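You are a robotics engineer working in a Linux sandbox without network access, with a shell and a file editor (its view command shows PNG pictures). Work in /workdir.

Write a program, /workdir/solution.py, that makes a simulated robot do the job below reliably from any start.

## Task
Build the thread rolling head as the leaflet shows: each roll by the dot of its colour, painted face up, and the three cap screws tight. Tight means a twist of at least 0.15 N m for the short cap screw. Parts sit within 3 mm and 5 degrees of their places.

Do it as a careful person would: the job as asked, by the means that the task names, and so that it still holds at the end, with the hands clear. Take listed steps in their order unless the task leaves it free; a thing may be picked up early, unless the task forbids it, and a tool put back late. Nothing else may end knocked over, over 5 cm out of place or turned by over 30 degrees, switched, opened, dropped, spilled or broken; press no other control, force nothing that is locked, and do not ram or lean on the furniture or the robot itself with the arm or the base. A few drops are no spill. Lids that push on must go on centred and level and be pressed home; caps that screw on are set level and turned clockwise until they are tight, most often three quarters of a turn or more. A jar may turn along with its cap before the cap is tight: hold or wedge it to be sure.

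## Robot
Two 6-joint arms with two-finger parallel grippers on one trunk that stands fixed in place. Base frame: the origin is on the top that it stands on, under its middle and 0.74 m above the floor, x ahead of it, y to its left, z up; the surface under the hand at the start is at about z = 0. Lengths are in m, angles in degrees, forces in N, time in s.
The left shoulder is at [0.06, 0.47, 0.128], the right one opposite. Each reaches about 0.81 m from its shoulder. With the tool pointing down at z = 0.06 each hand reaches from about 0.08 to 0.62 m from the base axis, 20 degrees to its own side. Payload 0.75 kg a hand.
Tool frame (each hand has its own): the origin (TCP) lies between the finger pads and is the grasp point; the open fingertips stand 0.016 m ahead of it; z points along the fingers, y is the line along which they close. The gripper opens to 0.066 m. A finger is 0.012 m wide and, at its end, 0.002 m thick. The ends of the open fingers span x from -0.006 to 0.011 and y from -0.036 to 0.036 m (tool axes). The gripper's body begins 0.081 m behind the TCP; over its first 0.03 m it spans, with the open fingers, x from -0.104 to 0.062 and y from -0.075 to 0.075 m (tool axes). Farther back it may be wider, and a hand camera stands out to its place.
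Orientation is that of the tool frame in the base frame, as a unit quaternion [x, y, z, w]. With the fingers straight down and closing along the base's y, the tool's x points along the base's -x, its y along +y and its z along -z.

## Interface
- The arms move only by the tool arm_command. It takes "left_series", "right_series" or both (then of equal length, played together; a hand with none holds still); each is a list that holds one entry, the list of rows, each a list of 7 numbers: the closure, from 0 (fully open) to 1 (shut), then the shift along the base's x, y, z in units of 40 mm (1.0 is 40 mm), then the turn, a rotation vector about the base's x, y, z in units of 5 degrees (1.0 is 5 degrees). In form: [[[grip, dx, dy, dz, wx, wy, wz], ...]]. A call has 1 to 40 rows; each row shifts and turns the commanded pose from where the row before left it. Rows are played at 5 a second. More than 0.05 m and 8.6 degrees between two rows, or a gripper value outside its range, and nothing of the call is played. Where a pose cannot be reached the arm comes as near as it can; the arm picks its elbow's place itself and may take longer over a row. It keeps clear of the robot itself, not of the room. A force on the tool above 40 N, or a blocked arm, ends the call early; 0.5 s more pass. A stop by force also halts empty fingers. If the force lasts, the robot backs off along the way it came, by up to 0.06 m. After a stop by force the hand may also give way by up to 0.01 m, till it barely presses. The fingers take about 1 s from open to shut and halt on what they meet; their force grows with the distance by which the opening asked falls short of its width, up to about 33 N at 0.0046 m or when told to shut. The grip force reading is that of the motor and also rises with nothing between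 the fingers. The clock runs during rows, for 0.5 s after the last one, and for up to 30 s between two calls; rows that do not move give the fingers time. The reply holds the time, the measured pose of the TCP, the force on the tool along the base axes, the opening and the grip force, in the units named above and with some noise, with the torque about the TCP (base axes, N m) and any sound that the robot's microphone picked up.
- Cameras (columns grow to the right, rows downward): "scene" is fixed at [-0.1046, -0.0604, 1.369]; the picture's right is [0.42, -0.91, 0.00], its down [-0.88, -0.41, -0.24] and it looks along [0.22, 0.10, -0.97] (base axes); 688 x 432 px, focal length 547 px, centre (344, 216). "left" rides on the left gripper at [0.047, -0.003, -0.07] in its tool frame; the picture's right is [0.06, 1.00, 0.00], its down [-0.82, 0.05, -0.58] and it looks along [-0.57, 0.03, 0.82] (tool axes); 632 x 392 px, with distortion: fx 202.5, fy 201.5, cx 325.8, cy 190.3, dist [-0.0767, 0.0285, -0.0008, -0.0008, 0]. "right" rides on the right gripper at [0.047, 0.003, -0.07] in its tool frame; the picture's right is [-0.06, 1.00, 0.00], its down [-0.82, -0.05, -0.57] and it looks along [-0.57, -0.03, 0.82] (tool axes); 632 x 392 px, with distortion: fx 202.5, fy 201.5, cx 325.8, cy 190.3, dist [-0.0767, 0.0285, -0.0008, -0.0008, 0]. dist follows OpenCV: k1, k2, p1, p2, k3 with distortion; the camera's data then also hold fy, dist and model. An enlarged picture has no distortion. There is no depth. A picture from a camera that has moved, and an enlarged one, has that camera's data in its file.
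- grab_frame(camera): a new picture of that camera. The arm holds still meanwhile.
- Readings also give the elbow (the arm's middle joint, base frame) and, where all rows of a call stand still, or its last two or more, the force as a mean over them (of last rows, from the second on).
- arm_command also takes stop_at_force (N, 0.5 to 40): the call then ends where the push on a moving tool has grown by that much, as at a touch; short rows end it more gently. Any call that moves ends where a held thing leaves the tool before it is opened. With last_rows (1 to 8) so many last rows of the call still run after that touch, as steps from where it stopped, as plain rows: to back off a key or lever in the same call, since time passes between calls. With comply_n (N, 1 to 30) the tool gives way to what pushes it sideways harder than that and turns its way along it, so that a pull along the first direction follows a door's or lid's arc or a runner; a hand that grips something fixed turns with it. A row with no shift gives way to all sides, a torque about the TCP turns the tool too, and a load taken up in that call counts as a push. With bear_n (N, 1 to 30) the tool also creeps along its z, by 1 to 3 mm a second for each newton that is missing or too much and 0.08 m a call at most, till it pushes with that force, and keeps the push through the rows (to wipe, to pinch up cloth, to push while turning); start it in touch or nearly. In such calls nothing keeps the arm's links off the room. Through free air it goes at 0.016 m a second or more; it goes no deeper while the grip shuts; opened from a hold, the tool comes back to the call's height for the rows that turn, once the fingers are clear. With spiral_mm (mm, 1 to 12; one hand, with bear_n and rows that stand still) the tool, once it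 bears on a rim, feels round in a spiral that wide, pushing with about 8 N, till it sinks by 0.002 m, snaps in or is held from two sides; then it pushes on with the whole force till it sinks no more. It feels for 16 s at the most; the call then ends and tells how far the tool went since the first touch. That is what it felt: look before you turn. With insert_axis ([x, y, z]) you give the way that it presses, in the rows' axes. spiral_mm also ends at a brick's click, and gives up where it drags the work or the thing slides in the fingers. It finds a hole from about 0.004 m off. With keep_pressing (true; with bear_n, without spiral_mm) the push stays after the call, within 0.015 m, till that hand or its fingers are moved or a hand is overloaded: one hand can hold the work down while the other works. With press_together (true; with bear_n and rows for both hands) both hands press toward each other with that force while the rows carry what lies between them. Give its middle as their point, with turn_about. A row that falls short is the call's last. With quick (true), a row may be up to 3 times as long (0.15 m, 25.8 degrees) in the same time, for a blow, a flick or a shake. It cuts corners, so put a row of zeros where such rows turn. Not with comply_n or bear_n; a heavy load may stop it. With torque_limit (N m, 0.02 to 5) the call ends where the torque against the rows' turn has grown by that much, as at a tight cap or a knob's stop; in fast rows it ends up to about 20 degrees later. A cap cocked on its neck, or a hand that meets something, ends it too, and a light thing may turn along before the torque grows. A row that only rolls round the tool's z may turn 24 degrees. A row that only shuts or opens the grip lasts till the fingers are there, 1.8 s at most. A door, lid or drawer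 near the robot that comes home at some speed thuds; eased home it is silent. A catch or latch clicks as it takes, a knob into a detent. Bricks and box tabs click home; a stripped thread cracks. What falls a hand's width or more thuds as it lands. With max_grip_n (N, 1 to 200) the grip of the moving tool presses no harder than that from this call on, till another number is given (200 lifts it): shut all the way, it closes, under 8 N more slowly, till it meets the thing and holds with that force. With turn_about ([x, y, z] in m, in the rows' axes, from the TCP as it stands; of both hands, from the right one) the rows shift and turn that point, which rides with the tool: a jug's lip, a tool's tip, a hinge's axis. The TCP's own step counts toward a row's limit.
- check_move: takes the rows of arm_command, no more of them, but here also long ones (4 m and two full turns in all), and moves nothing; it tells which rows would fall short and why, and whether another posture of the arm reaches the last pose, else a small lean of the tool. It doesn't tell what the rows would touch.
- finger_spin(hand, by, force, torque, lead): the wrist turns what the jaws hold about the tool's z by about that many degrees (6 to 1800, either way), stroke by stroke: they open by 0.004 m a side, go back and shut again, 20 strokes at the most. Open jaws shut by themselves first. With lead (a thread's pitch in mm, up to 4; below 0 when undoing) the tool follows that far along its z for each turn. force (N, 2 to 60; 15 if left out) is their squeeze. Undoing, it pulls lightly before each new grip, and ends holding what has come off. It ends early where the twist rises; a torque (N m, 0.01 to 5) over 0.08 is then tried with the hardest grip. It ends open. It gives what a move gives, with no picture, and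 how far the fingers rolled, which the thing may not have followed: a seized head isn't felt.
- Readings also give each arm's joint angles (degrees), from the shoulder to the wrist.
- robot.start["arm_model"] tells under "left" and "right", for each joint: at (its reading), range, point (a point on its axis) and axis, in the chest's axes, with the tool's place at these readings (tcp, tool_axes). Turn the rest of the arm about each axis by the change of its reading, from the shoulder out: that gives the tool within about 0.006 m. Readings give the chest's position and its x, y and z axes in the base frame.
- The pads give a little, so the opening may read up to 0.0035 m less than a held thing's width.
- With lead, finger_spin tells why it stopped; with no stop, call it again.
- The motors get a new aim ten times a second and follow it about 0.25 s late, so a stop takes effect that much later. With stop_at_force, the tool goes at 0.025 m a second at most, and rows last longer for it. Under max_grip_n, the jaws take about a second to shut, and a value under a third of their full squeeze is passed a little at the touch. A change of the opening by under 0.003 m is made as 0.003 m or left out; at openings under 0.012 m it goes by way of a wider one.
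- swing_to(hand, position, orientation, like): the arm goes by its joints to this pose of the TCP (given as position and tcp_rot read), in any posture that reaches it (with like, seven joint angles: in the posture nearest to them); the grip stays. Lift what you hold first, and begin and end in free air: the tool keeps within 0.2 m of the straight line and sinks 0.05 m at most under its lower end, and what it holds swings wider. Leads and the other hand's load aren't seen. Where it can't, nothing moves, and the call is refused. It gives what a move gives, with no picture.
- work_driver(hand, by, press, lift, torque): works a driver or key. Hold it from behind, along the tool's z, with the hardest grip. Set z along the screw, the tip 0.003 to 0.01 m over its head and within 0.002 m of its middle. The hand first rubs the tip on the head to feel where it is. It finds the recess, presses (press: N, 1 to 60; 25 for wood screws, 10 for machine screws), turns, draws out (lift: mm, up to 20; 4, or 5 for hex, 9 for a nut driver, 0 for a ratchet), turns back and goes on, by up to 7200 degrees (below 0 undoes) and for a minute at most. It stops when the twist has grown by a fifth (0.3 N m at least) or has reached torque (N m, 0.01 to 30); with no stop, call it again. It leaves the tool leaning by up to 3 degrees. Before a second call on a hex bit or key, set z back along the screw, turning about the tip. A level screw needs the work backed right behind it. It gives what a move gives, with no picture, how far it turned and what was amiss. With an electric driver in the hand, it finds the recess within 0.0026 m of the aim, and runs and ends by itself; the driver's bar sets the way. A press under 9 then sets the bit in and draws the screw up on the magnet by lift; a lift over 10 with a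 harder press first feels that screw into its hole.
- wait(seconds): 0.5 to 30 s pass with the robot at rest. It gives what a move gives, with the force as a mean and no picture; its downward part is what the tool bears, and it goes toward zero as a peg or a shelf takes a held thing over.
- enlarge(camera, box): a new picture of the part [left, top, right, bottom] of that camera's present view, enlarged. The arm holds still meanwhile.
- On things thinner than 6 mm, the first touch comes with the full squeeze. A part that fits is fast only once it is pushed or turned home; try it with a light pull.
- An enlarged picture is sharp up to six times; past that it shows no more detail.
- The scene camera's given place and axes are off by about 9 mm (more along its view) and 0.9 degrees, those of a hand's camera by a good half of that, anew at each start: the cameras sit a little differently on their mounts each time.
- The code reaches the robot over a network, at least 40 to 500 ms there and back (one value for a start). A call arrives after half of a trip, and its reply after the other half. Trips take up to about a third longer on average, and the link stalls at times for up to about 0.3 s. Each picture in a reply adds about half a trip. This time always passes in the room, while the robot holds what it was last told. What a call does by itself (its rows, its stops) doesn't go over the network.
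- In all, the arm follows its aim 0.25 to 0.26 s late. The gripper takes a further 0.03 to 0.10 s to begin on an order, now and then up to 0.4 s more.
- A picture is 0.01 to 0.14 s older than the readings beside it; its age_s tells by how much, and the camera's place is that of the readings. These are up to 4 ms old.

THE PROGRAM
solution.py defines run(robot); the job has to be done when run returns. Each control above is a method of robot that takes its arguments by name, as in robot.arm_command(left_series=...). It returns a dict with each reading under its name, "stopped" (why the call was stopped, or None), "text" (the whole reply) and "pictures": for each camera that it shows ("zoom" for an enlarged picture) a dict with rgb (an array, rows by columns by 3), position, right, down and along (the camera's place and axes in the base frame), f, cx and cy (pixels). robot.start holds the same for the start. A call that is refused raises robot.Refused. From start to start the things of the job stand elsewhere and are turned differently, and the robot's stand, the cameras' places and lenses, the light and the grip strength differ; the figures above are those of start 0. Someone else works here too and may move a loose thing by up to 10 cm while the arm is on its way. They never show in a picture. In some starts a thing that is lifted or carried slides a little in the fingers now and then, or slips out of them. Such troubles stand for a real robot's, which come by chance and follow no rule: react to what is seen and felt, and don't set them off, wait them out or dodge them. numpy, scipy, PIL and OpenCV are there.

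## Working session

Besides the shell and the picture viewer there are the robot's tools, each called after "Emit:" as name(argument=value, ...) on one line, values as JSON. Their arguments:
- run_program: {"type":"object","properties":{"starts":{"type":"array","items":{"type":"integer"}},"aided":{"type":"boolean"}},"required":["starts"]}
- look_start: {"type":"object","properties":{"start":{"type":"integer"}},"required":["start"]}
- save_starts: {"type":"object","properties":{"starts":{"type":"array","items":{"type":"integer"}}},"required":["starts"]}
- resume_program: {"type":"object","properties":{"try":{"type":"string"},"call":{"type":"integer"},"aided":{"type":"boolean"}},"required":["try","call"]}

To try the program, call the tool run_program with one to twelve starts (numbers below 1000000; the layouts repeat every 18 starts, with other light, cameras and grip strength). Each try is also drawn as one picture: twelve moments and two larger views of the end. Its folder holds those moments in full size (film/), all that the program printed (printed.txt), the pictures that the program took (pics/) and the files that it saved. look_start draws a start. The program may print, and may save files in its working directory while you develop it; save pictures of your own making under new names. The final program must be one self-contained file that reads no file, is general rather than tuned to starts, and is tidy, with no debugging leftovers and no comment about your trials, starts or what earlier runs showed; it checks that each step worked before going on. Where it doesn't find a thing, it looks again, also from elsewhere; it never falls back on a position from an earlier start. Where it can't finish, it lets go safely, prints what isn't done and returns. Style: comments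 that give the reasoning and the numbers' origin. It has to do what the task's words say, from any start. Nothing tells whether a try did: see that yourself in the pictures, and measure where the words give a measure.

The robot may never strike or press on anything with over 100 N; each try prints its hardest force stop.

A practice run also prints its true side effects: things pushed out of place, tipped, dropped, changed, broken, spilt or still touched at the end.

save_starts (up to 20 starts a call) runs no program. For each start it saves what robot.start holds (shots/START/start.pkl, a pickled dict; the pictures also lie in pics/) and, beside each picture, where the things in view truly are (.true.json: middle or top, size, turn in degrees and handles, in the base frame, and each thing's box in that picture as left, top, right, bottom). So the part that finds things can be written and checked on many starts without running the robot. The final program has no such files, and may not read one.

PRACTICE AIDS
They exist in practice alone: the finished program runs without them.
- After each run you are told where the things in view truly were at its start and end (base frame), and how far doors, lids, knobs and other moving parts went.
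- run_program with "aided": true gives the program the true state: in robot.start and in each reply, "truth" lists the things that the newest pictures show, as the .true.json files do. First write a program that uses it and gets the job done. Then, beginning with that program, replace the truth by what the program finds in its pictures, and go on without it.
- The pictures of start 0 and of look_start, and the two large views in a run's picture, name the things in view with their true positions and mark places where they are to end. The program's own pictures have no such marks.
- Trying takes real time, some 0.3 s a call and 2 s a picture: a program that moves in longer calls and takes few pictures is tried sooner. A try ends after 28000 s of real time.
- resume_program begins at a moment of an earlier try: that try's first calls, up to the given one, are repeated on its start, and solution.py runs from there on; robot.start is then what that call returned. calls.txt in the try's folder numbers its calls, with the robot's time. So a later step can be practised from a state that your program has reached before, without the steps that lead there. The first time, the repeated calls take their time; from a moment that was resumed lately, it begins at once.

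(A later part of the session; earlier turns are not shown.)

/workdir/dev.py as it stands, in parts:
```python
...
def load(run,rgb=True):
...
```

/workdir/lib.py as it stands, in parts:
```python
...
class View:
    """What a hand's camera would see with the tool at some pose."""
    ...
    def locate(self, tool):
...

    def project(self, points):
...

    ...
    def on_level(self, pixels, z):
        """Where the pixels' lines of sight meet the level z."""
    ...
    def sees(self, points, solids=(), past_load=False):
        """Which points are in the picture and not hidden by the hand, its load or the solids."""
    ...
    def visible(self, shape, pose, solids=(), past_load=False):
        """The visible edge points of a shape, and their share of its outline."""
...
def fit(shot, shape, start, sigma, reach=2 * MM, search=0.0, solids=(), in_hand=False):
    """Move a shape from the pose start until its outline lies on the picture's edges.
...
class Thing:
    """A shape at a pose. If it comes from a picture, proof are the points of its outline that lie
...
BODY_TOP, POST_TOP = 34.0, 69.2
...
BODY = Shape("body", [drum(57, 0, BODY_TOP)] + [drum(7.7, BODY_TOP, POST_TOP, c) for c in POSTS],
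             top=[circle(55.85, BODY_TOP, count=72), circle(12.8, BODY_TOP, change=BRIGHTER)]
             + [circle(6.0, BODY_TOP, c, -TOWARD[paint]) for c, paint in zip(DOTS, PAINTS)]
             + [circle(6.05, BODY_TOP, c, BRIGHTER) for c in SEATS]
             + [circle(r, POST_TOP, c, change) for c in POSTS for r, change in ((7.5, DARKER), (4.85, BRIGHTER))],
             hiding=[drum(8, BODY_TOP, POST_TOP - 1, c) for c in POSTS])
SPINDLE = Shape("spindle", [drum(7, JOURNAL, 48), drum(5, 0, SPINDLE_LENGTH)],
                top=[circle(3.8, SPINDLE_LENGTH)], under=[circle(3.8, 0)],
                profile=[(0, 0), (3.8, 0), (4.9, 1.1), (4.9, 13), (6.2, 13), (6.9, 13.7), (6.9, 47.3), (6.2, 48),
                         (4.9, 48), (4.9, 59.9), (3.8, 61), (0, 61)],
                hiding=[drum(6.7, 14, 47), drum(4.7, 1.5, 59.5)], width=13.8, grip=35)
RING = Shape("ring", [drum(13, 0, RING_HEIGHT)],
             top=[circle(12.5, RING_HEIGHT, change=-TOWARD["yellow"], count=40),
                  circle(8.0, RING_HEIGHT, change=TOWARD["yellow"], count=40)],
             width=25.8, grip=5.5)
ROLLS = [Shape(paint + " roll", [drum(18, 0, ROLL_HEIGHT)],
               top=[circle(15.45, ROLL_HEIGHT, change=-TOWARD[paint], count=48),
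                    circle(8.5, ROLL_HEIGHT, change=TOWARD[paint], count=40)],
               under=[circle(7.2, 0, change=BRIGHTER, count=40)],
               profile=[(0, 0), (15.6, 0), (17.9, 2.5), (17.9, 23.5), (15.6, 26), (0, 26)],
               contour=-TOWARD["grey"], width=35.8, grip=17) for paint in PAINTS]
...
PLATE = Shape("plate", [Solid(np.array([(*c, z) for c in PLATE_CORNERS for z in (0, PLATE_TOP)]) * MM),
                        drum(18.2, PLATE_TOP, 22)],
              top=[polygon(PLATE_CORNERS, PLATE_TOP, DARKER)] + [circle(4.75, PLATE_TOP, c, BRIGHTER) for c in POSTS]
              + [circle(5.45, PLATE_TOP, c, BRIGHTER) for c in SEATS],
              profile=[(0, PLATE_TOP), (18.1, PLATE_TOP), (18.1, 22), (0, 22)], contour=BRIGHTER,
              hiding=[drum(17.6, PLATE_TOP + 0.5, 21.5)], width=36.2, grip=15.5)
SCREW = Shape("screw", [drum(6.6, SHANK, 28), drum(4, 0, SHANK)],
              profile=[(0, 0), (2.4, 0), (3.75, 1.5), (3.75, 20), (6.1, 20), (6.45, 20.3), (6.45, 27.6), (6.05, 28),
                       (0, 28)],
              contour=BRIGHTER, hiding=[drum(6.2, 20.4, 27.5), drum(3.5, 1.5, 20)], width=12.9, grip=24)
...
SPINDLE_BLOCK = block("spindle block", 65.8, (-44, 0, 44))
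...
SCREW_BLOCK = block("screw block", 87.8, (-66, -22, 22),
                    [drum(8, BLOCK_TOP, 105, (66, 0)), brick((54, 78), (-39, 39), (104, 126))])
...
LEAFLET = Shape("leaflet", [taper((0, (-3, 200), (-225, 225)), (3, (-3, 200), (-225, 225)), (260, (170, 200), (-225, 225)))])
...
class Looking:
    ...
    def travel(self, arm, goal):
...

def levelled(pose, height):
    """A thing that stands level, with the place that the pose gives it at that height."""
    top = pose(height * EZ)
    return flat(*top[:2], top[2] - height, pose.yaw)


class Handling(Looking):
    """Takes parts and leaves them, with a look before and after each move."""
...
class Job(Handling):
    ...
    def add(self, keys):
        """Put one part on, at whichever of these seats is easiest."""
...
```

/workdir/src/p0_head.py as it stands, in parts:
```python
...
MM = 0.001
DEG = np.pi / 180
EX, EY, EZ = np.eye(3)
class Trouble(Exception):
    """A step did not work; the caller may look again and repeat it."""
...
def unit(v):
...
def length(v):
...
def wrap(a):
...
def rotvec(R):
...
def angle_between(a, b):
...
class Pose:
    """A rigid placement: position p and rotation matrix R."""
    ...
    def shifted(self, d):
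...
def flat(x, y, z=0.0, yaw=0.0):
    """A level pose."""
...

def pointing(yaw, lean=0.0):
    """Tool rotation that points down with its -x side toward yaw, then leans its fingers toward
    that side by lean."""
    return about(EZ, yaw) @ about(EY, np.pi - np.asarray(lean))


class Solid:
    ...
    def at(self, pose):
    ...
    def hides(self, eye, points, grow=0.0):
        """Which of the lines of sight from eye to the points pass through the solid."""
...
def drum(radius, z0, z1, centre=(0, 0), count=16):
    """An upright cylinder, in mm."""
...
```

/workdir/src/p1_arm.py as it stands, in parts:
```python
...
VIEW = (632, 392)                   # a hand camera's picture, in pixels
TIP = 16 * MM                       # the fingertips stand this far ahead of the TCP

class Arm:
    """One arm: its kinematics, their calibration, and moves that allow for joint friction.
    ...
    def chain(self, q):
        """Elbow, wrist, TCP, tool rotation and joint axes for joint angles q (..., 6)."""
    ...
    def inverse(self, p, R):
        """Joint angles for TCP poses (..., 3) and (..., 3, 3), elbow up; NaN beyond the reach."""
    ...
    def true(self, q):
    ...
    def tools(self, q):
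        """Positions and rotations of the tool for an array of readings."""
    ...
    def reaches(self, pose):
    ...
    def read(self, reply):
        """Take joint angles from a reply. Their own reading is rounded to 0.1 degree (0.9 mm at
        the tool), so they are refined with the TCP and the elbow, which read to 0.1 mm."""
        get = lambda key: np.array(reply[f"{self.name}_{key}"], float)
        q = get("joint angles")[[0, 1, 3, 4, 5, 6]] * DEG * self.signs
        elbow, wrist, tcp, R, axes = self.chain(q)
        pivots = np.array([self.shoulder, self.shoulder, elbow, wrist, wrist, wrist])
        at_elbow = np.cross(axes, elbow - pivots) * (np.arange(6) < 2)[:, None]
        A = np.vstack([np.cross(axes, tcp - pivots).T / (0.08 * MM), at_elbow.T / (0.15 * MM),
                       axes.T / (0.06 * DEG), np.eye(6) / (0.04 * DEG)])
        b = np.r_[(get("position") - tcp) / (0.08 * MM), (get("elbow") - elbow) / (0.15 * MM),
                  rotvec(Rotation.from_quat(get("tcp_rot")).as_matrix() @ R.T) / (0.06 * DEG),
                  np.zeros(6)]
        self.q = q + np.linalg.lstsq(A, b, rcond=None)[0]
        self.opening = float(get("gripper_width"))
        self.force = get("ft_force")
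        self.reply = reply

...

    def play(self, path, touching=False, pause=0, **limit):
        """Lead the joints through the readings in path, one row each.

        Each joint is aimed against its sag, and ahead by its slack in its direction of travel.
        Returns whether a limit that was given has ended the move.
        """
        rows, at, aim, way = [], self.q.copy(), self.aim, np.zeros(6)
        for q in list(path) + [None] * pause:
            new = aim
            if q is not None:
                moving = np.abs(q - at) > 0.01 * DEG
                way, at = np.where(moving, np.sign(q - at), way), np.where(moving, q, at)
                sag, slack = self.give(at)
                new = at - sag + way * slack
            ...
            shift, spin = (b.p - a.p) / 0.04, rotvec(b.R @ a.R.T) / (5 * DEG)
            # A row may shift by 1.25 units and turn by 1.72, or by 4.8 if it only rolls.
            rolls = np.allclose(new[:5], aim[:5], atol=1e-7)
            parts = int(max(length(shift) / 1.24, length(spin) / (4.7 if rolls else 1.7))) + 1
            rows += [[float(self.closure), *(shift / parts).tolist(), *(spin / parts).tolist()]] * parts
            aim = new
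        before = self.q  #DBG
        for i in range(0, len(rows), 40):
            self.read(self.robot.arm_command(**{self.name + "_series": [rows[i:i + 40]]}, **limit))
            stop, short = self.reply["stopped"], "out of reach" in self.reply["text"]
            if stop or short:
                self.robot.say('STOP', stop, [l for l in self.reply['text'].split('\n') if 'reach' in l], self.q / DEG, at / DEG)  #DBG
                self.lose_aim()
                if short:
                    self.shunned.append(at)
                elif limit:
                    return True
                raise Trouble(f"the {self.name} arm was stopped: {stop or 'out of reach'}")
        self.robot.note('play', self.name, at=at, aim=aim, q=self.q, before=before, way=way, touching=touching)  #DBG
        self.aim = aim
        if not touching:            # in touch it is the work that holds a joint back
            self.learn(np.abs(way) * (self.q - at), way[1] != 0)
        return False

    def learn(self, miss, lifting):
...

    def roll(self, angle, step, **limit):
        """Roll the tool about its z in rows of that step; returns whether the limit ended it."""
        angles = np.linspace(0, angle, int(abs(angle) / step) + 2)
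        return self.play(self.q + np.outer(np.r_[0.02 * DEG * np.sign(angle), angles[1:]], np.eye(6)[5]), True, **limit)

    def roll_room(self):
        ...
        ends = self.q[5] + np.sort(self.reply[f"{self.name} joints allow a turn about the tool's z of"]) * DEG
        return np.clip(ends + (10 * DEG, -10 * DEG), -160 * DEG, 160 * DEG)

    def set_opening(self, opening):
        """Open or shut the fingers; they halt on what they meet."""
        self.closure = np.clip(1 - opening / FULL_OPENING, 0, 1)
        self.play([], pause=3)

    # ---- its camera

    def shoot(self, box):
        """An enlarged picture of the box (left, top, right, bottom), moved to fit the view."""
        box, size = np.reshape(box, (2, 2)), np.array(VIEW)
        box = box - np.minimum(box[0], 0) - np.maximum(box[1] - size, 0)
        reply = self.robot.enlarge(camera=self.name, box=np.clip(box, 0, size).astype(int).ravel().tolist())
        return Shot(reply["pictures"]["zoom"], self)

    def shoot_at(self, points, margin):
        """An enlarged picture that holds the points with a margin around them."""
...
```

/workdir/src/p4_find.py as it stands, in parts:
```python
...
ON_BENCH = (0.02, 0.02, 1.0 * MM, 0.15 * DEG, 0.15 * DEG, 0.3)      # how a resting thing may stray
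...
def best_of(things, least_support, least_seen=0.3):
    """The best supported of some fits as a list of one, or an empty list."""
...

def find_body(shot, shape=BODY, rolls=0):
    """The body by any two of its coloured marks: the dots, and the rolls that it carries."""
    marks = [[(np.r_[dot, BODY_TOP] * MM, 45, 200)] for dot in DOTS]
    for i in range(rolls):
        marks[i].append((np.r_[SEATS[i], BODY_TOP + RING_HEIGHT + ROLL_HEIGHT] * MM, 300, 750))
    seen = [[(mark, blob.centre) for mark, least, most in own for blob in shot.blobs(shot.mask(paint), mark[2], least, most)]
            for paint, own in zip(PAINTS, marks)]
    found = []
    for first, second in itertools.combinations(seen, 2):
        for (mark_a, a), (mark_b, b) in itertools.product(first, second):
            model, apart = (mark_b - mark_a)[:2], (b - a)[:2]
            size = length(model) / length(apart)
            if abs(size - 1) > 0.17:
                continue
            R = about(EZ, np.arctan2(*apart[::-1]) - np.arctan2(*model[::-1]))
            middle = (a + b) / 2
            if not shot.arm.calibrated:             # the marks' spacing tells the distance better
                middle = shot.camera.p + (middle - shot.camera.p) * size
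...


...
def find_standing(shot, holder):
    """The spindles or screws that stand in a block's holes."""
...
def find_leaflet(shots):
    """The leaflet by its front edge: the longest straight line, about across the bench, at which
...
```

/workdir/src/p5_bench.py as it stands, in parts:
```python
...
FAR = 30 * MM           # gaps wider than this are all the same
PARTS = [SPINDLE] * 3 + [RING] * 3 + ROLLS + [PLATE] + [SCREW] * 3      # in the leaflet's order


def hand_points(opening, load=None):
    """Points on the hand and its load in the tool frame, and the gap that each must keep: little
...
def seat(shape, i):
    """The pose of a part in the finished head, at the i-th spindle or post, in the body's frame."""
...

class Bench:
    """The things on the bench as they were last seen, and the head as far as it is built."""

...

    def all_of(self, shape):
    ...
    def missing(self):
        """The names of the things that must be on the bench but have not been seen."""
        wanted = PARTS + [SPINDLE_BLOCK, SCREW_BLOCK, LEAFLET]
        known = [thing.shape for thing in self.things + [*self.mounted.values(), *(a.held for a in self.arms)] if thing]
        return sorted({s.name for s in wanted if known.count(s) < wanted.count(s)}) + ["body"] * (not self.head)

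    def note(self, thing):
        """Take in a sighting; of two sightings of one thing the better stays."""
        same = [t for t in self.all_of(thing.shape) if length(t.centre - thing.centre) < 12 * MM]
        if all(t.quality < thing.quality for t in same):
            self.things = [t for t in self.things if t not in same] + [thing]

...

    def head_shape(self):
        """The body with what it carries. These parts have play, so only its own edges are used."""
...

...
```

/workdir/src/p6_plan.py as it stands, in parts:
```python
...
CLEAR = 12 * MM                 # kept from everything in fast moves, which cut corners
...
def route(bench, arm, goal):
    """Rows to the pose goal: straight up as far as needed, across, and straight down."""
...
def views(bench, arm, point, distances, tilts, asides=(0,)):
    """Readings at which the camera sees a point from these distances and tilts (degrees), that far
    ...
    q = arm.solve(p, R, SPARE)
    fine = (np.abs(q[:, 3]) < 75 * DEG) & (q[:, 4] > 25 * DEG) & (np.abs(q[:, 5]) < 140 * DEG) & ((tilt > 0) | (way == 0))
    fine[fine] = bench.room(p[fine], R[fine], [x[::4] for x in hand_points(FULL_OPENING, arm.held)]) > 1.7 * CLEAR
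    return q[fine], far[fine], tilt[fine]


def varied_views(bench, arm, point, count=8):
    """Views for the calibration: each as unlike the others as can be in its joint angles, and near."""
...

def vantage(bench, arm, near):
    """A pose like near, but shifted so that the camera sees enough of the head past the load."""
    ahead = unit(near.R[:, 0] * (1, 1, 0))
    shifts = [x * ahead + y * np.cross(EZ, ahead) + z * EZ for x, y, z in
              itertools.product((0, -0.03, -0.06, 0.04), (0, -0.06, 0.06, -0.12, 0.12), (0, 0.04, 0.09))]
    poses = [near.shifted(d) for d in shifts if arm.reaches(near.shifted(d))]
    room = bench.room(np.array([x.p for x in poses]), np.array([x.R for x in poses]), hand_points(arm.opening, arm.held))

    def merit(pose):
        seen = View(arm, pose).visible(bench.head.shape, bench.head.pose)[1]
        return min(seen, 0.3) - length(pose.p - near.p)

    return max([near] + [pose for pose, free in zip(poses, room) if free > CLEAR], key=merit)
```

```bash
cd /workdir && ls; ls v | head -80; ls runs | head -30; cat viz.py replay.py tw.py
```

```text
__pycache__
a1.py
a10.py
a11.py
a12.py
a13.py
a14.py
a15.py
a16.py
a17.py
a18.py
a19.py
a2.py
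a3.py
a4.py
a5.py
a6.py
a7.py
a8.py
a9.py
build.sh
dev.py
ev.py
lib.py
m_cal.py
m_chk.py
m_col.py
m_job.py
m_mot.py
m_ramp.py
m_sur.py
m_tq.py
meas.py
mo.py
mo2.py
mo3.py
mo4.py
mo5.py
mo6.py
mo7.py
mont.py
off.py
pics
pv.py
replay.py
runs
shots
solution.py
src
start0
t1.py
tw.py
v
vis0.py
viz.py
a.png
b.png
cal.pkl
cal2.pkl
cal3.pkl
cals.pkl
sc0.png
sc1.png
sc2.png
002_start2
003_start0
004_start13
004_start14
005_start3
006_start0
006_start4
006_start6
006_start7
007_start0
007_start1
007_start2
007_start3
007_start4
007_start5
007_start6
007_start7
007_start8
008_start1
008_start3
009_start11
010_start0
010_start3
010_start5
010_start7
010_start8
010_start9
011_start0
011_start9
012_start0
from lib import *; from dev import *
def shots(run,pick=lambda p:True,cal=None):
    lg,notes,ps=load(run); A={h:Arm(Fake(lg),h) for h in ('left','right')}; out=[]
    C=pickle.load(open('v/cals.pkl','rb')).get(run,{})
    for i,a,k in notes:
        if a[0]=='cal' and 'base' in k: C[a[1]]=k
    for h,k in (C.items() if cal!=False else ()): a=A[h]; a.offset=k['offset']; a.mount=Pose(*k['mount'][1:]); a.base=Pose(*k['base'][1:]); a.calibrated=True
    for p in ps:
        if p['cam'] not in A or not pick(p): continue
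        a=A[p['cam']]; a.read(p['read']); s=Shot(p,a); s.p=p; out.append(s)
    return lg,notes,A,out
def draw(s,gamma=.8):
    im=(255*(s.rgb[:,:,::-1]/255)**gamma).astype('u1').copy()
    for px,g in getattr(s,'fits',[]):
        for (x,y),k in zip(px,g): cv2.circle(im,(int(x*8+.5),int(y*8+.5)),7,(0,255,255) if k>.5 else (0,0,255),-1,cv2.LINE_AA,3)
    return im
def wire(im,s,solid,col=(255,255,0)):
    if ((solid.corners-s.camera.p)@s.camera.axis).min()<.005: return
    cv2.polylines(im,[cv2.convexHull(s.project(solid.corners).astype('i4'))],True,col,1,cv2.LINE_AA)
def sheet(ims,out,cols=3,scale=.7,labels=None):
    ims=[cv2.resize(i,(int(632*scale),int(392*scale)),interpolation=cv2.INTER_AREA) for i in ims]
    for k,i in enumerate(ims):
        if labels: cv2.putText(i,str(labels[k]),(3,13),0,.45,(255,255,255),1,cv2.LINE_AA)
    while len(ims)%cols: ims.append(0*ims[0])
    cv2.imwrite(out,np.vstack([np.hstack(ims[j:j+cols]) for j in range(0,len(ims),cols)]))
def truths(lg):
    T={}
    for n,kw,r,tag in lg[::-1]:
        for t in r.get('truth') or []: T[(t['name'],tuple(np.round(np.array(t['centre'])*200).tolist()))]=t
    o={}
    for (n,_),t in T.items(): o.setdefault(n,[]).append(t)
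    return o

def rect(s,pose,z,half,ppm=4,grid=5):
    n=int(2*half*ppm); g=(np.arange(n)+.5)/ppm-half; X,Y=np.meshgrid(g,-g)
    px=s.project(pose(np.dstack([X,Y,0*X+z])*MM)).astype('f4'); im=cv2.remap(draw0(s),px[...,0],px[...,1],cv2.INTER_CUBIC); o=im.copy()
    for v in np.arange(-(half//grid)*grid,half,grid):
        k=int((v+half)*ppm); c=(0,0,255) if v==0 else (255,255,0) if v%(2*grid)==0 else (128,128,0); cv2.line(o,(k,0),(k,n),c,1); cv2.line(o,(0,k),(n,k),c,1)
    return cv2.addWeighted(im,.7,o,.3,0)
def draw0(s,gamma=.7): return (255*(s.rgb[:,:,::-1]/255)**gamma).astype('u1')
import sys,os; from lib import *; import lib, dev
for run in sys.argv[1:]:
    run=os.path.abspath(run); os.makedirs('/tmp/rp',exist_ok=True); os.chdir('/tmp/rp')
    r=dev.Log(dev.Replay(run)); r.dir=run+'/'; r.save=lambda:None
    job=Job(r)
    try: job.build()
    except (Trouble,EOFError) as e: print(run,'end',repr(e),len(r.log)-1)
    os.chdir('/workdir')
import pickle,sys,numpy as np
run,a,b=sys.argv[1],int(sys.argv[2]),int(sys.argv[3])
lg,notes=pickle.load(open(run+'/log.pkl','rb'))
for i in range(a,b+1):
    n,kw,r,tag=lg[i]
    if n!='arm_command': continue
    h='left' if 'left_series' in kw else 'right'; rows=np.array(kw[h+'_series'][0])
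    T=r['truth']; body=[t for t in T if 'body' in t['name']][0]
    print(i,len(rows),'g%.2f'%rows[0,0],'q6',r[h+'_joint angles'][6],'w',r[h+'_gripper_width']*1e3,'F',r[h+'_finger_force'],'tq',r[h+'_torque'][2],'| body',body['centre'][:2],body['yaw'],[(t['centre'][2],t['yaw'],t['tilt']) for t in T if 'cap screw' in t['name']],(r['stopped'] or '')[:60])
```

```bash
cd /workdir && ls runs/002_start2/pics runs/003_start0/pics runs/004_start13/pics | head -60; python3 - <<'E'
import pickle
lg,notes=pickle.load(open('runs/017_start6/log.pkl','rb'))
r=lg[400][2] if 'text' in lg[400][2] else None
print(lg[398][2]['text']); print([k for k in lg[398][2]])
print(lg[0][2].get('truth')[:3])
E
cat runs/017_start6/printed.txt | tail -20
```

```text
runs/002_start2/pics:
000_left.json
000_left.png
000_right.json
000_right.png
000_scene.json
000_scene.png
001_zoom.json
001_zoom.png
002_zoom.json
002_zoom.png
003_zoom.json
003_zoom.png
004_zoom.json
004_zoom.png
005_zoom.json
005_zoom.png
006_zoom.json
006_zoom.png
007_zoom.json
007_zoom.png
008_zoom.json
008_zoom.png

runs/003_start0/pics:
000_left.json
000_left.png
000_right.json
000_right.png
000_scene.json
000_scene.png
001_zoom.json
001_zoom.png
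005_left.json
005_left.png
006_zoom.json
006_zoom.png
008_zoom.json
008_zoom.png

runs/004_start13/pics:
000_left.json
000_left.png
000_right.json
000_right.png
000_scene.json
000_scene.png
137_zoom.json
137_zoom.png
140_zoom.json
140_zoom.png
144_zoom.json
144_zoom.png
147_zoom.json
147_zoom.png
151_zoom.json
151_zoom.png
154_zoom.json
154_zoom.png
158_zoom.json
time_s: 820.5
left_position: [0.3352, 0.0562, 0.0954]
left_tcp_rot: [0.713, -0.701, 0.0, 0.013]
left_ft_force: [-0.7, 1.1, 0.4]
left_torque: [-0.13, -0.11, -0.06]
left_gripper_width: 0.012
left_finger_force: 32.8
left_joint angles: [55.8, 30.3, 0.0, 71.7, 1.5, 77.8, 146.4]
left_elbow: [0.1739, 0.302, 0.3569]
right_position: [0.2692, -0.4927, 0.2695]
right_tcp_rot: [-0.006, 1.0, 0.023, 0.008]
right_ft_force: [0.6, 0.1, -0.5]
right_torque: [-0.01, 0.0, 0.01]
right_gripper_width: 0.0187
right_finger_force: 0.1
right_joint angles: [-8.7, -27.8, 0.0, 108.7, 2.7, 98.8, -9.0]
right_elbow: [-0.0261, -0.4571, 0.4211]
left joints allow a turn about the tool's z of: [320.0, -20.0]
chest position: [0.0, 0.0, 0.1281]
chest axes: [[1.0, 0.0, 0.0], [0.0, 1.0, 0.0], [0.0, 0.0, 1.0]]
stopped in row 4 (left hand): the torque grew by the amount asked; the commanded pose is now the measured one
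['stopped', 'text', 'time_s', 'left_position', 'left_tcp_rot', 'left_ft_force', 'left_torque', 'left_gripper_width', 'left_finger_force', 'left_joint angles', 'left_elbow', 'right_position', 'right_tcp_rot', 'right_ft_force', 'right_torque', 'right_gripper_width', 'right_finger_force', 'right_joint angles', 'right_elbow', "left joints allow a turn about the tool's z of", 'chest position', 'chest axes', 'stopped in row 4 (left hand)', 'truth', 'pictures', 'real']
[{'name': 'rolling head body', 'centre': [0.292, 0.064, 0.035], 'size': [0.112, 0.112, 0.069], 'yaw': -99.0, 'tilt': 0, 'foot_top_z': [0.0, 0.069]}, {'name': 'roll spindle', 'centre': [0.313, 0.288, 0.036], 'size': [0.014, 0.014, 0.061], 'yaw': -73.0, 'tilt': 0, 'foot_top_z': [0.005, 0.066]}, {'name': 'bronze thrust ring', 'centre': [0.458, 0.205, 0.004], 'size': [0.026, 0.025, 0.008], 'yaw': 76.0, 'tilt': 0, 'foot_top_z': [0.0, 0.009]}]
```

```bash
cd /workdir && ls runs/002_start2/pics/*zoom.png | wc -l; python3 mont.py v/a.png 3 0.6 runs/002_start2/pics/00[1-8]_zoom.png runs/003_start0/pics/001_zoom.png
```

```text
8
```

View /workdir/v/a.png

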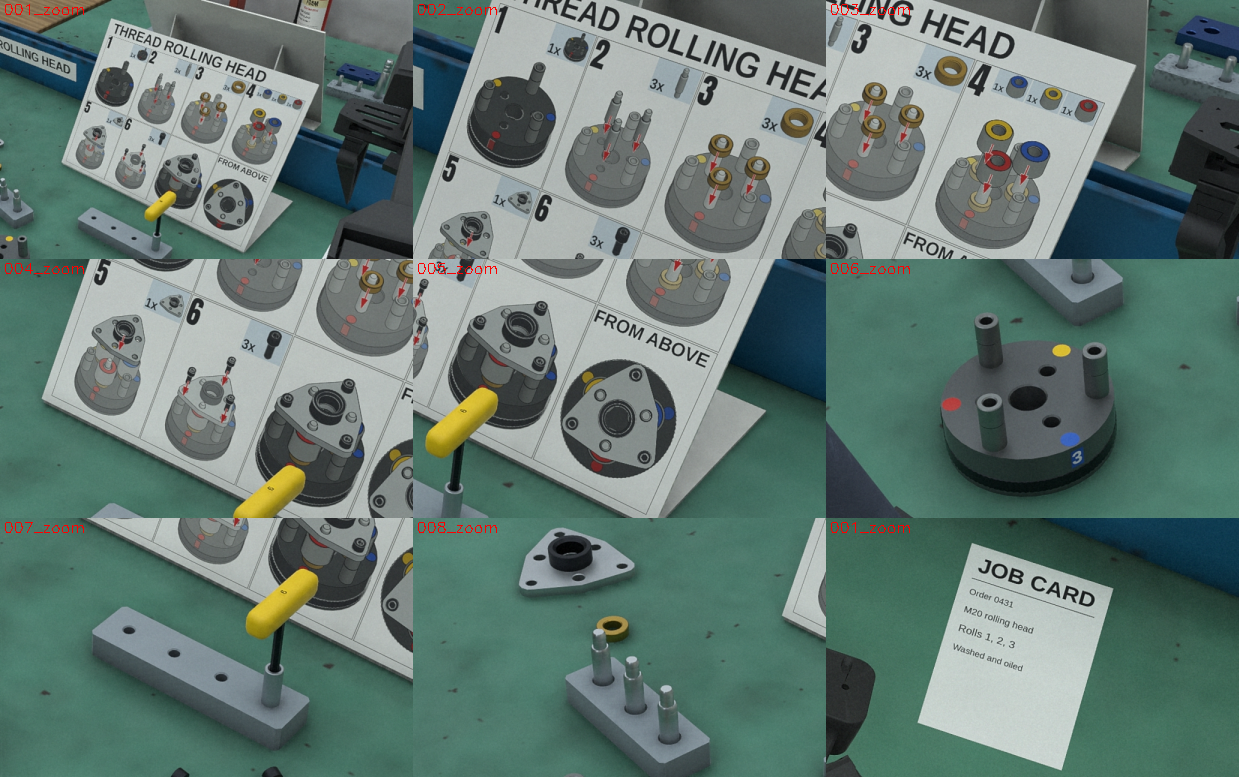

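```bash
cd /workdir && grep -h -A7 "draw out" runs/017_start[28]/say.txt | cut -c1-150; grep -c CAUGHT runs/017*/say.txt; grep -h "hand over" runs/017*/say.txt; python3 ev.py runs/017_start7 runs/017_start9; grep -B6 -A2 "held thing left" runs/017_start[79]/say.txt | cut -c1-200
```

```text
[53 84s] draw out [33.8 -9.1  0. ] 9.0 0.0 0.74
[55 92s]   head 0.96 0.92 [ 0.1 -0.3  0.7] [-0.  -0.   0.1]
[57 96s]     trim 0.76 [-0.6 -0.8 -0. ]
[59 100s]     down [-0.8 -0.   0.3] [-73.3  18.1 102.5   2.8  61.2   1.6]
[60 104s]   pulled [-17.9  -2.2   0.5] [-8.4  9.4  5.5]
[61 107s]   pulled [-16.6  -3.1   0.7] [-9.4  7.   5.6]
[65 113s]   head 0.94 0.96 [-3.6  1.1 -0.1] [ 0.   0.  -0.3]
[65 113s] draw out [19.8  2.4 -0. ] 4.0 0.0 0.74
[67 114s]   head 0.96 0.93 [ 0.1 -0.1 -0.3] [0. 0. 0.]
[69 119s]     trim -0.95 [0.9 0.2 0.9]
[71 123s]     down [ 0.5 -0.1  1.1] [-71.8  20.7  98.1   2.8  63.3   3.5]
[72 126s]   pulled [-14.9  -1.8   0.6] [-8.   9.4  4.5]
[73 129s]   pulled [-14.4  -2.3   0.6] [-10.3   8.6   5.6]
[77 135s]   head 0.93 0.96 [-5.3 -0.3  0.1] [ 0.   0.1 -0.1]
[77 135s] draw out [19.3  2.8 -0. ] 4.0 0.0 0.74
[79 136s]   head 0.96 0.94 [-0.   0.1  0.1] [0. 0. 0.]
[81 141s]     trim 0.0 [ 0.  -0.   0.3]
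[83 145s]     down [-0.1  0.1  0.4] [-71.8  20.8  98.2   2.8  63.2   2.9]
[84 148s]   pulled [-14.2  -2.4   0.5] [-7.2  6.4  2.5]
[85 151s]   pulled [-14.1  -2.6   0.7] [-9.3  6.   3.5]
[89 157s]   head 0.94 0.96 [-5.5 -0.3 -0. ] [ 0.  0. -0.]
[89 157s] add spindle 2 left 0.83 [301.1 145.7  36.5] lean 0.0
--
[53 101s] draw out [11.1 41.5  0. ] 4.48 1.19 0.95
[55 111s]   head 0.97 0.92 [-0.1 -0.3  0.1] [-0.1 -0.  -0. ]
[57 117s]     trim -1.07 [1.2 0.2 0.2]
[59 121s]     down [-0.4  0.7  0.5] [-52.6  39.4  65.8   1.   75.9 -38.6]
[60 126s]   pulled [-12.7 -17.3   3.9] [  4.1 -12.5  -1.1]
[61 129s]   pulled [-12.6 -17.3   2.4] [-1.6 -9.7  9.6]
[65 136s]   head 0.95 0.93 [-2.  -5.9 -0.2] [-0.   0.   0.3]
[65 136s] add spindle 1 left 0.87 [285.1 308.1  36.3] lean 0.0
runs/017_start0/say.txt:2
runs/017_start2/say.txt:2
runs/017_start6/say.txt:0
runs/017_start7/say.txt:0
runs/017_start8/say.txt:0
runs/017_start9/say.txt:0
[351 636s] hand over screw right 28.07 [ 316.2 -152.     6.1] [270.2 -49.8   4. ]
[307 599s] hand over screw right 20.25 [539.8 -73.5   6.1] [230.2 -89.8   4. ]
[297 632s] hand over screw right 18.21 [ 294.5 -154.5    6.1] [289.8 -49.8   4. ]
[333 725s] hand over screw right 14.79 [ 463.1 -104.6    6.1] [289.8  49.8   4. ]
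runs/017_start7
  264 486.4s blue roll STOP stopped in row 5 (left hand): the held thing left the tool; the comman rows 20
  264 blue roll blue thread roll [ 0.247 -0.127  0.04 ] -> [ 0.212 -0.076  0.013] yaw -81.0->-92.0 tilt 0 (last seen 263)
runs/017_start9
  261 516.2s plate STOP stopped in row 14 (left hand): the held thing left the tool; the comma rows 19
  261 plate front plate [0.053 0.312 0.04 ] -> [0.131 0.14  0.011] yaw -86.0->-14.0 tilt 0 (last seen 260)
runs/017_start7/say.txt-[255 466s]   inspect red roll 0.7 0.71 [-0.   0.4  0.5] [-0. -0. -0.]
runs/017_start7/say.txt-[255 466s] add blue roll 1 left 5.8 [ 247.3 -126.7   13.4] lean 22.5
runs/017_start7/say.txt-[257 471s]   look blue roll [(np.float64(1.0), np.float64(1.0)), (np.float64(1.0), np.float64(1.0))] [0.8 1.4 0.3] 0.16
runs/017_start7/say.txt-[259 476s]     trim -0.69 [ 0.4  0.9 -4.1]
runs/017_start7/say.txt-[261 480s]     down [ 0.8 -0.7  1.8] [-72.1  45.8  58.9  -2.   52.8   3.6]
runs/017_start7/say.txt-[262 482s]   shut 35.4 21.2 [-0.9  0.4 -0.1]
runs/017_start7/say.txt:[264 486s] STOP stopped in row 5 (left hand): the held thing left the tool; the commanded pose is now the measured one [] [-67.9  27.6  74.4  -6.2  60.4  23.7] [-51.8 -30.5 136
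runs/017_start7/say.txt:[264 486s] TROUBLE the left arm was stopped: stopped in row 5 (left hand): the held thing left the tool; the commanded pose is now the measured one
--
runs/017_start9/say.txt-[251 488s]   inspect yellow roll 0.58 1.0 [0.2 0.6 1.7] [-0.1  0.2 -0. ]
runs/017_start9/say.txt-[251 488s] add plate 0 left 11.04 [ 42.6 310.9  10.9] lean 30.0
runs/017_start9/say.txt-[254 499s]   look plate [(np.float64(0.97), np.float64(1.0)), (np.float64(0.97), np.float64(1.0))] [-0.5  0.   0.5] 0.13
runs/017_start9/say.txt-[256 503s]     trim 0.53 [-0.5  0.1 -0.6]
runs/017_start9/say.txt-[258 508s]     down [-0.  -1.  -0.1] [-74.9  -2.5 142.7 -16.8  65.1 -22.8]
runs/017_start9/say.txt-[259 510s]   shut 36.0 33.0 [-0.3 -0.6  0. ]
runs/017_start9/say.txt:[261 516s] STOP stopped in row 14 (left hand): the held thing left the tool; the commanded pose is now the measured one [] [ -67.9    2.   114.8  -19.6   52.6 -105. ] [ -65.4  
runs/017_start9/say.txt:[261 516s] TROUBLE the left arm was stopped: stopped in row 14 (left hand): the held thing left the tool; the commanded pose is now the measured one
```

```bash
cd /workdir && grep -h -B9 -A12 "CAUGHT" runs/017_start0/say.txt | cut -c1-150 | grep -v trim | head -60
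```

```text
[273 528s]   load 0.9 0.68 grip [ 1.6  0.  -2.8] foot [ 0.9 -0.  -2.7] [ 0.1 -1.5 -0.3]
[273 528s]   head 1.0 0.43 [-0.1 -0.4 -0.3] [-0.  0.  0.]
[273 528s]   plate 0.68 0.44 [ 0.3 -0.  68.9] -0.01 [-0.1 -0.3 -0.3]
[275 531s]   load 0.68 0.72 grip [ 0.6 -0.  -1. ] foot [ 0.4 -0.  -1. ] [-0.1 -0.3  0.1]
[275 531s]   head 1.0 0.4 [-0.1  0.3  0.1] [-0.  0.  0.]
[275 531s]   plate 0.92 0.12 [ 0.2 -0.1 68.9] -0.08 [ 0.1  0.1 -0. ]
[278 537s]   lower to 14.0 [ 2.4  3.  24.5] [ 1.9  3.1 14.2] 12.0
[278 537s] CAUGHT screw
[281 541s]   load 0.84 0.71 grip [-0.1 -0.1  0.3] foot [ 2.3 -0.  -0. ] [-0.1  5.7  0.3]
[281 541s]   head 1.0 0.43 [-0.1  0.1 -0. ] [-0.  0.  0.]
[281 541s]   plate 0.72 0.33 [ 0.3 -0.1 68.7] 0.08 [-0.1 -0.  -0.1]
[283 544s]   load 0.86 0.69 grip [-0.2 -0.1  0.5] foot [-0.1 -0.   0.4] [-0.1  0.3  0.3]
[283 544s]   head 1.0 0.42 [ 0.1 -0.3 -0. ] [ 0.  0. -0.]
[283 544s]   plate 0.83 0.21 [ 0.2 -0.2 68.6] 0.03 [ 0.1  0.1 -0.2]
[285 549s]   lower to 14.0 [ 2.5  5.7 23.2] [ 1.7  2.6 15.3] 12.0
[285 549s] CAUGHT screw
[288 553s]   load 0.67 0.77 grip [ 3.6 -0.  -1.5] foot [ 2.8 -0.1 -1.4] [ 0.  -2.1 -0.6]
[288 553s]   head 1.0 0.43 [ 0.1  0.3 -0. ] [0. 0. 0.]
[288 553s]   plate 0.72 0.48 [ 0.2 -0.2 68.8] 0.12 [-0.  -0.1  0.2]
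[290 556s]   load 0.74 0.7 grip [-3.7 -0.1  2.3] foot [ 0.1 -0.1  1.3] [-0.   9.3  0.2]
[290 556s]   head 1.0 0.42 [-0.3 -0.2 -0.1] [-0. -0.  0.]
[290 556s]   plate 0.86 0.19 [ 0.2 -0.2 68.6] 0.18 [-0.   0.1 -0.2]
[293 562s]   lower to 14.0 [-0.1 -0.  14.4] [0.5 0.3 1.7] 12.0
[294 564s]   lower to 6.0 [ 0.6  0.8 10.2] [-0.3 -1.5  9.9] 12.0
[295 567s]   lower to 5.0 [ 0.7  0.8 10.4] [-0.4 -1.6  6.8] 12.0
[299 572s]   head 1.0 0.43 [0.4 0.2 0.3] [ 0.  0. -0.]
```

```bash
cd /workdir && cp -r src src_017 && python3 - <<'E'
import re
def sub(path, old, new, count=1):
    s=open(path).read(); assert s.count(old)>=1, (path, old); open(path,'w').write(s.replace(old,new,count))
p='src/p1_arm.py'
sub(p,'''    def play(self, path, touching=False, pause=0, **limit):
        """Lead the joints through the readings in path, one row each.

        Each joint is aimed against its sag, and ahead by its slack in its direction of travel.
        Returns whether a limit that was given has ended the move.
        """''','''    def play(self, path, touching=False, pause=0):
        """Lead the joints through the readings in path, one row each. Each joint is aimed against
        its sag, and ahead by its slack in its direction of travel."""''')
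sub(p,'''[rows[i:i + 40]]}, **limit))''','''[rows[i:i + 40]]}))''')
sub(p,'''                    self.shunned.append(at)
                elif limit:
                    return True
''','''                    self.shunned.append(at)
                self.feel_load()
''')
sub(p,'''way[1] != 0)
        return False
''','''way[1] != 0)
''')
sub(p,'''    def roll(self, angle, step, **limit):
        """Roll the tool about its z in rows of that step; returns whether the limit ended it."""
        angles = np.linspace(0, angle, int(abs(angle) / step) + 2)
        return self.play(self.q + np.outer(np.r_[0.02 * DEG * np.sign(angle), angles[1:]], np.eye(6)[5]), True, **limit)
''','''    def roll_to(self, reading):
        """Roll the tool about its z alone, which goes three times as fast as other turns."""
        angle = reading - self.q[5]
        angles = np.linspace(0, angle, int(abs(angle) / (23 * DEG)) + 2)
        angles[0] = 0.02 * DEG * np.sign(angle)
        self.play(self.q + np.outer(angles, np.eye(6)[5]), touching=True)
''')
sub(p,'''    # ---- its camera
''','''    def feel_load(self):
        """Give the load up as lost if the fingers have shut farther than its width allows."""
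        if self.held and self.opening < self.held.shape.width - SQUEEZE:
            self.held = None

    # ---- its camera
''')
sub(p,'''TIP = 16 * MM ''','''SQUEEZE = 4.5 * MM                  # the pads give by 3.5 mm at most
TIP = 16 * MM ''')
sub(p,'''        self.force = get("ft_force")
''','''        self.force, self.torque = get("ft_force"), get("torque")
''')

p='src/p6_plan.py'
sub(p,'''    fine = (np.abs(q[:, 3]) < 75 * DEG) & (q[:, 4] > 25 * DEG) & (np.abs(q[:, 5]) < 140 * DEG) & ((tilt > 0) | (way == 0))
''','''    fine = (np.abs(q[:, 3]) < 75 * DEG) & (q[:, 4] > 25 * DEG) & (np.abs(q[:, 5]) < 140 * DEG) & ((tilt > 0) | (way == 0))
    fine &= (q[:, 1] > -35 * DEG) & (length((p - arm.shoulder)[:, :2]) > 0.16)      # else it folds onto itself
    for bad in arm.shunned:
        fine &= length(q - bad) > 15 * DEG
''')
s=open(p).read()
s=s[:s.index('def vantage')]+'''def vantage(bench, arm, near):
    """A pose like near, but shifted so that the camera sees enough of the head past the load, and
    the load against the mat rather than against the head."""
    ahead = unit(near.R[:, 0] * (1, 1, 0))
    shifts = [x * ahead + y * np.cross(EZ, ahead) + z * EZ for x, y, z in
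              itertools.product((0, -0.03, -0.06, 0.04), (0, -0.05, 0.05, -0.08, 0.08, -0.12, 0.12), (0, 0.04, 0.09))]
    poses = [near.shifted(d) for d in shifts if arm.reaches(near.shifted(d))] or [near]
    room = bench.room(np.array([x.p for x in poses]), np.array([x.R for x in poses]), hand_points(arm.opening, arm.held))
    backdrop = drum(57, 0, 80).at(bench.head.pose)

    def merit(pose):
        view = View(arm, pose)
        beyond = view.on_level(view.project(pose(arm.held.pose(arm.held.shape.corners))), 0)
        return (min(view.visible(bench.head.shape, bench.head.pose)[1], 0.3) - length(pose.p - near.p)
                - 0.3 * backdrop.hides(view.camera.p, beyond).mean())

    return max([near] + [pose for pose, free in zip(poses, room) if free > CLEAR], key=merit)
'''
open(p,'w').write(s)
E
cat > src/p7_look.py <<'E'


# ---------------------------------------------------------------- moving and looking

HALVES = ([10, 0, 350, 211], [290, 0, 630, 211])    # the picture above the open fingers, in two zooms


class Looking:
    """Both arms at the bench: how they get about, calibrate themselves and find the things."""

    def __init__(self, robot):
        self.robot = robot
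        self.left, self.right = self.arms = Arm(robot, "left"), Arm(robot, "right")
        self.bench = Bench(self.arms)
        self.parked = set()

    def go(self, arm, goal):
        """Bring a hand to a pose, with the other one out of the way."""
        for other in self.arms:
            if other is not arm:
                self.park(other)
        self.parked.discard(arm)
        arm.play(route(self.bench, arm, goal))

    def park(self, arm):
        if arm not in self.parked:
            arm.play(route(self.bench, arm, Pose((0.28, 1.05 * arm.shoulder[1], 0.27), pointing(0))))
            self.parked.add(arm)

    def gets_to(self, arm, view):
        """Go to a pose to look from; one that cannot be had is done without."""
        if not arm.held:
            arm.closure = 0.0       # open fingers hide the least
        try:
            self.go(arm, view)
        except Trouble:
            return False
        return True

    def pictures_from(self, arm, pose):
        return [arm.shoot(box) for box in HALVES] if self.gets_to(arm, pose) else []

    def sweep(self, arm):
        """Pictures of the arm's side of the bench, in three strips that overlap."""
        y = 0.28 if arm is self.left else -0.17
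        return [shot for x, lean in ((0.38, 12), (0.30, -2), (0.20, -7))
                for shot in self.pictures_from(arm, Pose((x, y, 0.33), pointing(0, lean * DEG)))]

    def closer_pictures(self):
        """Pictures of the bench piece by piece, from other sides than the sweep's."""
        for arm, ys in ((self.left, (0.08, 0.28, 0.48)), (self.right, (-0.02, -0.22, -0.42))):
            for y, x in itertools.product(ys, (0.46, 0.29, 0.12)):
                q, far, tilt = views(self.bench, arm, np.array([x, y, 0]), (0.33, 0.42), (0, 12, 27))
                if len(q):
                    turned = np.abs(arm.tools(q)[1][:, 0, 0])
                    best = np.argmin(tilt + far + 0.3 * turned + 0.05 * length(q - arm.q))
                    yield self.pictures_from(arm, arm.true(q[best]))

    def close_ups(self, point, radius, count=3):
        """Close pictures of a place, each from another side. The arms move on only when the next
        one is asked for."""
        options = [(arm, arm.true(q), far / 0.2 + length(q - arm.q) / 5 + bool(arm.held)) for arm in self.arms
                   for q, far, _ in zip(*views(self.bench, arm, point, (0.19, 0.25, 0.33), (15, 30, 42)))]
        sides = np.array([(tool * arm.mount).p - point for arm, tool, _ in options])
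        novelty = np.full(len(options), 70 * DEG)
        for _ in range(count if options else 0):
            best = np.argmin([cost + (arm in self.parked) for arm, _, cost in options] - 3 * novelty)
            novelty = np.minimum(novelty, angle_between(sides, sides[best]))
            arm, tool, _ = options[best]
            if self.gets_to(arm, tool):
                yield arm.shoot_at(point, radius)

    def find_head(self, shots):
        """The best sighting of the head in the pictures, and the picture that gave it."""
        bench, shape = self.bench, self.bench.head_shape()
        rolls = [i for i, roll in enumerate(ROLLS) if (roll, i) in bench.mounted]
        found = []
        for shot in shots:
            unmoved = bench.head and best_of([fit(shot, shape, bench.head.pose, ON_BENCH, 3 * MM, 8 * MM)], 0.75, 0.25)
            found += [(head, shot) for head in unmoved or find_body(shot, shape, rolls)]
        return max(found, key=lambda pair: pair[0].quality, default=(None, None))

    def calibrate(self, arm, place):
        """Calibrate an arm on views of the body; returns the body's pose in the arm's own frame."""
        seen = []
        for pose in varied_views(self.bench, arm, place):
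            if self.gets_to(arm, pose):
                head, shot = self.find_head([arm.shoot_at(place, 85 * MM)])
                if head:
                    seen.append((shot.q, shot.camera.inverse() * head.pose))
        if len(seen) >= 6:
            body, misfit = arm.calibrate(seen)
            self.robot.say('calibrated', arm.name, len(seen), misfit, arm.offset / DEG)  #DBG
            if misfit < 2:
                return body
        raise Trouble(f"the {arm.name} arm's views of the body do not agree")

    def get_bearings(self):
        """Calibrate both arms; returns the sweeps that were taken for it."""
        for arm in self.arms:
            arm.offset, arm.base, arm.mount = np.zeros(6), Pose(), arm.read_mount
        shots = self.sweep(self.left)
        for pictures in itertools.chain([shots], self.closer_pictures()):
            head, first = self.find_head(pictures)
            if head:
                break
        else:
            raise Trouble("the body is nowhere to be seen")
        shots += self.sweep(self.right)
        self.robot.tag = 'cal'  #DBG
        for_right, for_left = (self.calibrate(arm, head.centre) for arm in (self.right, self.left))
        # From here on the body stands level on z = 0, where the left arm sees it.
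        body = flat(*for_left.p[:2], 0, for_left.yaw)
        self.left.base, self.right.base = body * for_left.inverse(), body * for_right.inverse()
        # That holds for both arms only if it has stayed put since its first picture.
        then = first.arm.true(first.q) * first.arm.mount * first.camera.inverse() * head.pose
        self.robot.say('body', body.p / MM, body.yaw / DEG, 'then', (then.p - body.p) / MM, wrap(then.yaw - body.yaw) / DEG, 'right base', (self.right.base(body.p) - body.p) / MM, rotvec(self.right.base.R) / DEG)  #DBG
        if length((then.p - body.p)[:2]) > 6 * MM or abs(wrap(then.yaw - body.yaw)) > 2.5 * DEG:
            raise Trouble("the body was moved during the calibration")
        self.bench.head = Thing(head.shape, body)
        for arm in self.arms:
            arm.calibrated = True
            self.robot.note('cal', arm.name, offset=arm.offset, mount=arm.mount, base=arm.base)  #DBG
        for shot in shots:
            shot.locate(shot.arm.true(shot.q))
        return shots

    def survey(self):
        """Find the head and the loose things anew; returns the pictures."""
        self.robot.tag = 'survey'  #DBG
        bench = self.bench
        shots = self.sweep(self.left) + self.sweep(self.right) if self.left.calibrated else self.get_bearings()
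        self.robot.tag = 'survey'  #DBG
        for pictures in itertools.chain([shots], self.closer_pictures()):
            head, _ = self.find_head(pictures)
            if head:
                break
        else:
            raise Trouble("the head is nowhere to be seen")
        bench.head = Thing(head.shape, levelled(head.pose, BODY_TOP * MM))
        bench.forget()
        bench.things += [] if bench.all_of(LEAFLET) else find_leaflet(shots)
        for shot in shots:
            self.take_in(shot)
        self.robot.say('survey: missing', [s.name for s in bench.missing()], 'head', bench.head.pose.p / MM, head.support, ' '.join(f'{t.shape.name}({t.centre[0]*1e3:.0f},{t.centre[1]*1e3:.0f})' for t in bench.things))  #DBG
        return shots

    def take_in(self, shot, finder=find_loose):
        """Note the loose things in a picture, but for what is seen on the head or on the leaflet."""
        bench = self.bench
        screens = [solid for thing in bench.all_of(LEAFLET)[:1] + [bench.head] for solid in thing.solids]
        for thing in finder(shot):
            if shot.sees(thing.centre[None], screens)[0]:
                bench.note(thing)
        for holder in bench.all_of(SPINDLE_BLOCK) + bench.all_of(SCREW_BLOCK):
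            for thing in find_standing(shot, holder):
                bench.note(thing)
E
python3 - <<'E'
def sub(path, old, new, count=1):
    s=open(path).read(); assert s.count(old)>=1, (path, old); open(path,'w').write(s.replace(old,new,count))
p='/workdir/src/p4_find.py'
sub(p,'def find_body(shot, shape=BODY, rolls=0):','def find_body(shot, shape, rolls):')
sub(p,'    for i in range(rolls):\n','    for i in rolls:\n')
p='/workdir/src/p0_head.py'
sub(p,'def pointing(','''def levelled(pose, height):
    """A thing that stands level, with the place that the pose gives it at that height."""
    top = pose(height * EZ)
    return flat(*top[:2], top[2] - height, pose.yaw)


def pointing(''')
p='/workdir/src/p5_bench.py'
sub(p,'''        """The names of the things that must be on the bench but have not been seen."""
        wanted = PARTS + [SPINDLE_BLOCK, SCREW_BLOCK, LEAFLET]
        known = [thing.shape for thing in self.things + [*self.mounted.values(), *(a.held for a in self.arms)] if thing]
        return sorted({s.name for s in wanted if known.count(s) < wanted.count(s)}) + ["body"] * (not self.head)
''','''        """The kinds of things that must be somewhere but have not all been seen."""
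        wanted = PARTS + [SPINDLE_BLOCK, SCREW_BLOCK, LEAFLET]
        known = [thing.shape for thing in self.things + [*self.mounted.values(), *(a.held for a in self.arms)] if thing]
        return [shape for shape in dict.fromkeys(wanted) if known.count(shape) < wanted.count(shape)]

    def forget(self):
        """Drop the loose parts, which are to be found anew. The blocks and the leaflet stay in the
        way where they were, until they are seen again."""
        self.things = [Thing(t.shape, t.pose) for t in self.things if t.shape in (SPINDLE_BLOCK, SCREW_BLOCK, LEAFLET)]
''')
sub(p,'''        same = [t for t in self.all_of(thing.shape) if length(t.centre - thing.centre) < 12 * MM]
''','''        single = PARTS.count(thing.shape) < 2
        same = [t for t in self.all_of(thing.shape) if single or length(t.centre - thing.centre) < 12 * MM]
''')
sub(p,'''PARTS = [SPINDLE] * 3 + [RING] * 3 + ROLLS + [PLATE] + [SCREW] * 3      # in the leaflet's order
''','''# The leaflet's steps. A seat is known by its key: the part's shape and the spindle's or post's number.
STEPS = [[(shape, i) for i, shape in enumerate(shapes)] for shapes in ([SPINDLE] * 3, [RING] * 3, ROLLS, [PLATE], [SCREW] * 3)]
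PARTS = [shape for keys in STEPS for shape, _ in keys]
THE_PLATE = (PLATE, 0)
THREAD = 8 * MM         # how far a screw that rests on its thread is above its seat
''')
sub(p,'''class Bench:''','''def unscrewed(key):
    """The pose of a part that has just been put on: a screw still stands above its seat."""
    return seat(*key).shifted(THREAD * EZ * (key[0] is SCREW))


class Bench:''')
sub(p,'''    def head_shape(self):''','''    def step(self):
        """The seats of the leaflet's first step that is not finished, or else of its last."""
        return next((keys for keys in STEPS if any(key not in self.mounted for key in keys)), STEPS[-1])

    def open_seats(self):
        """The seats at which the next part may go on."""
        keys = [key for key in self.step() if key not in self.mounted]
        return [key for key in keys if key[0] is keys[0][0]]

    def head_shape(self):''')
E
```

```text
(no output)
```

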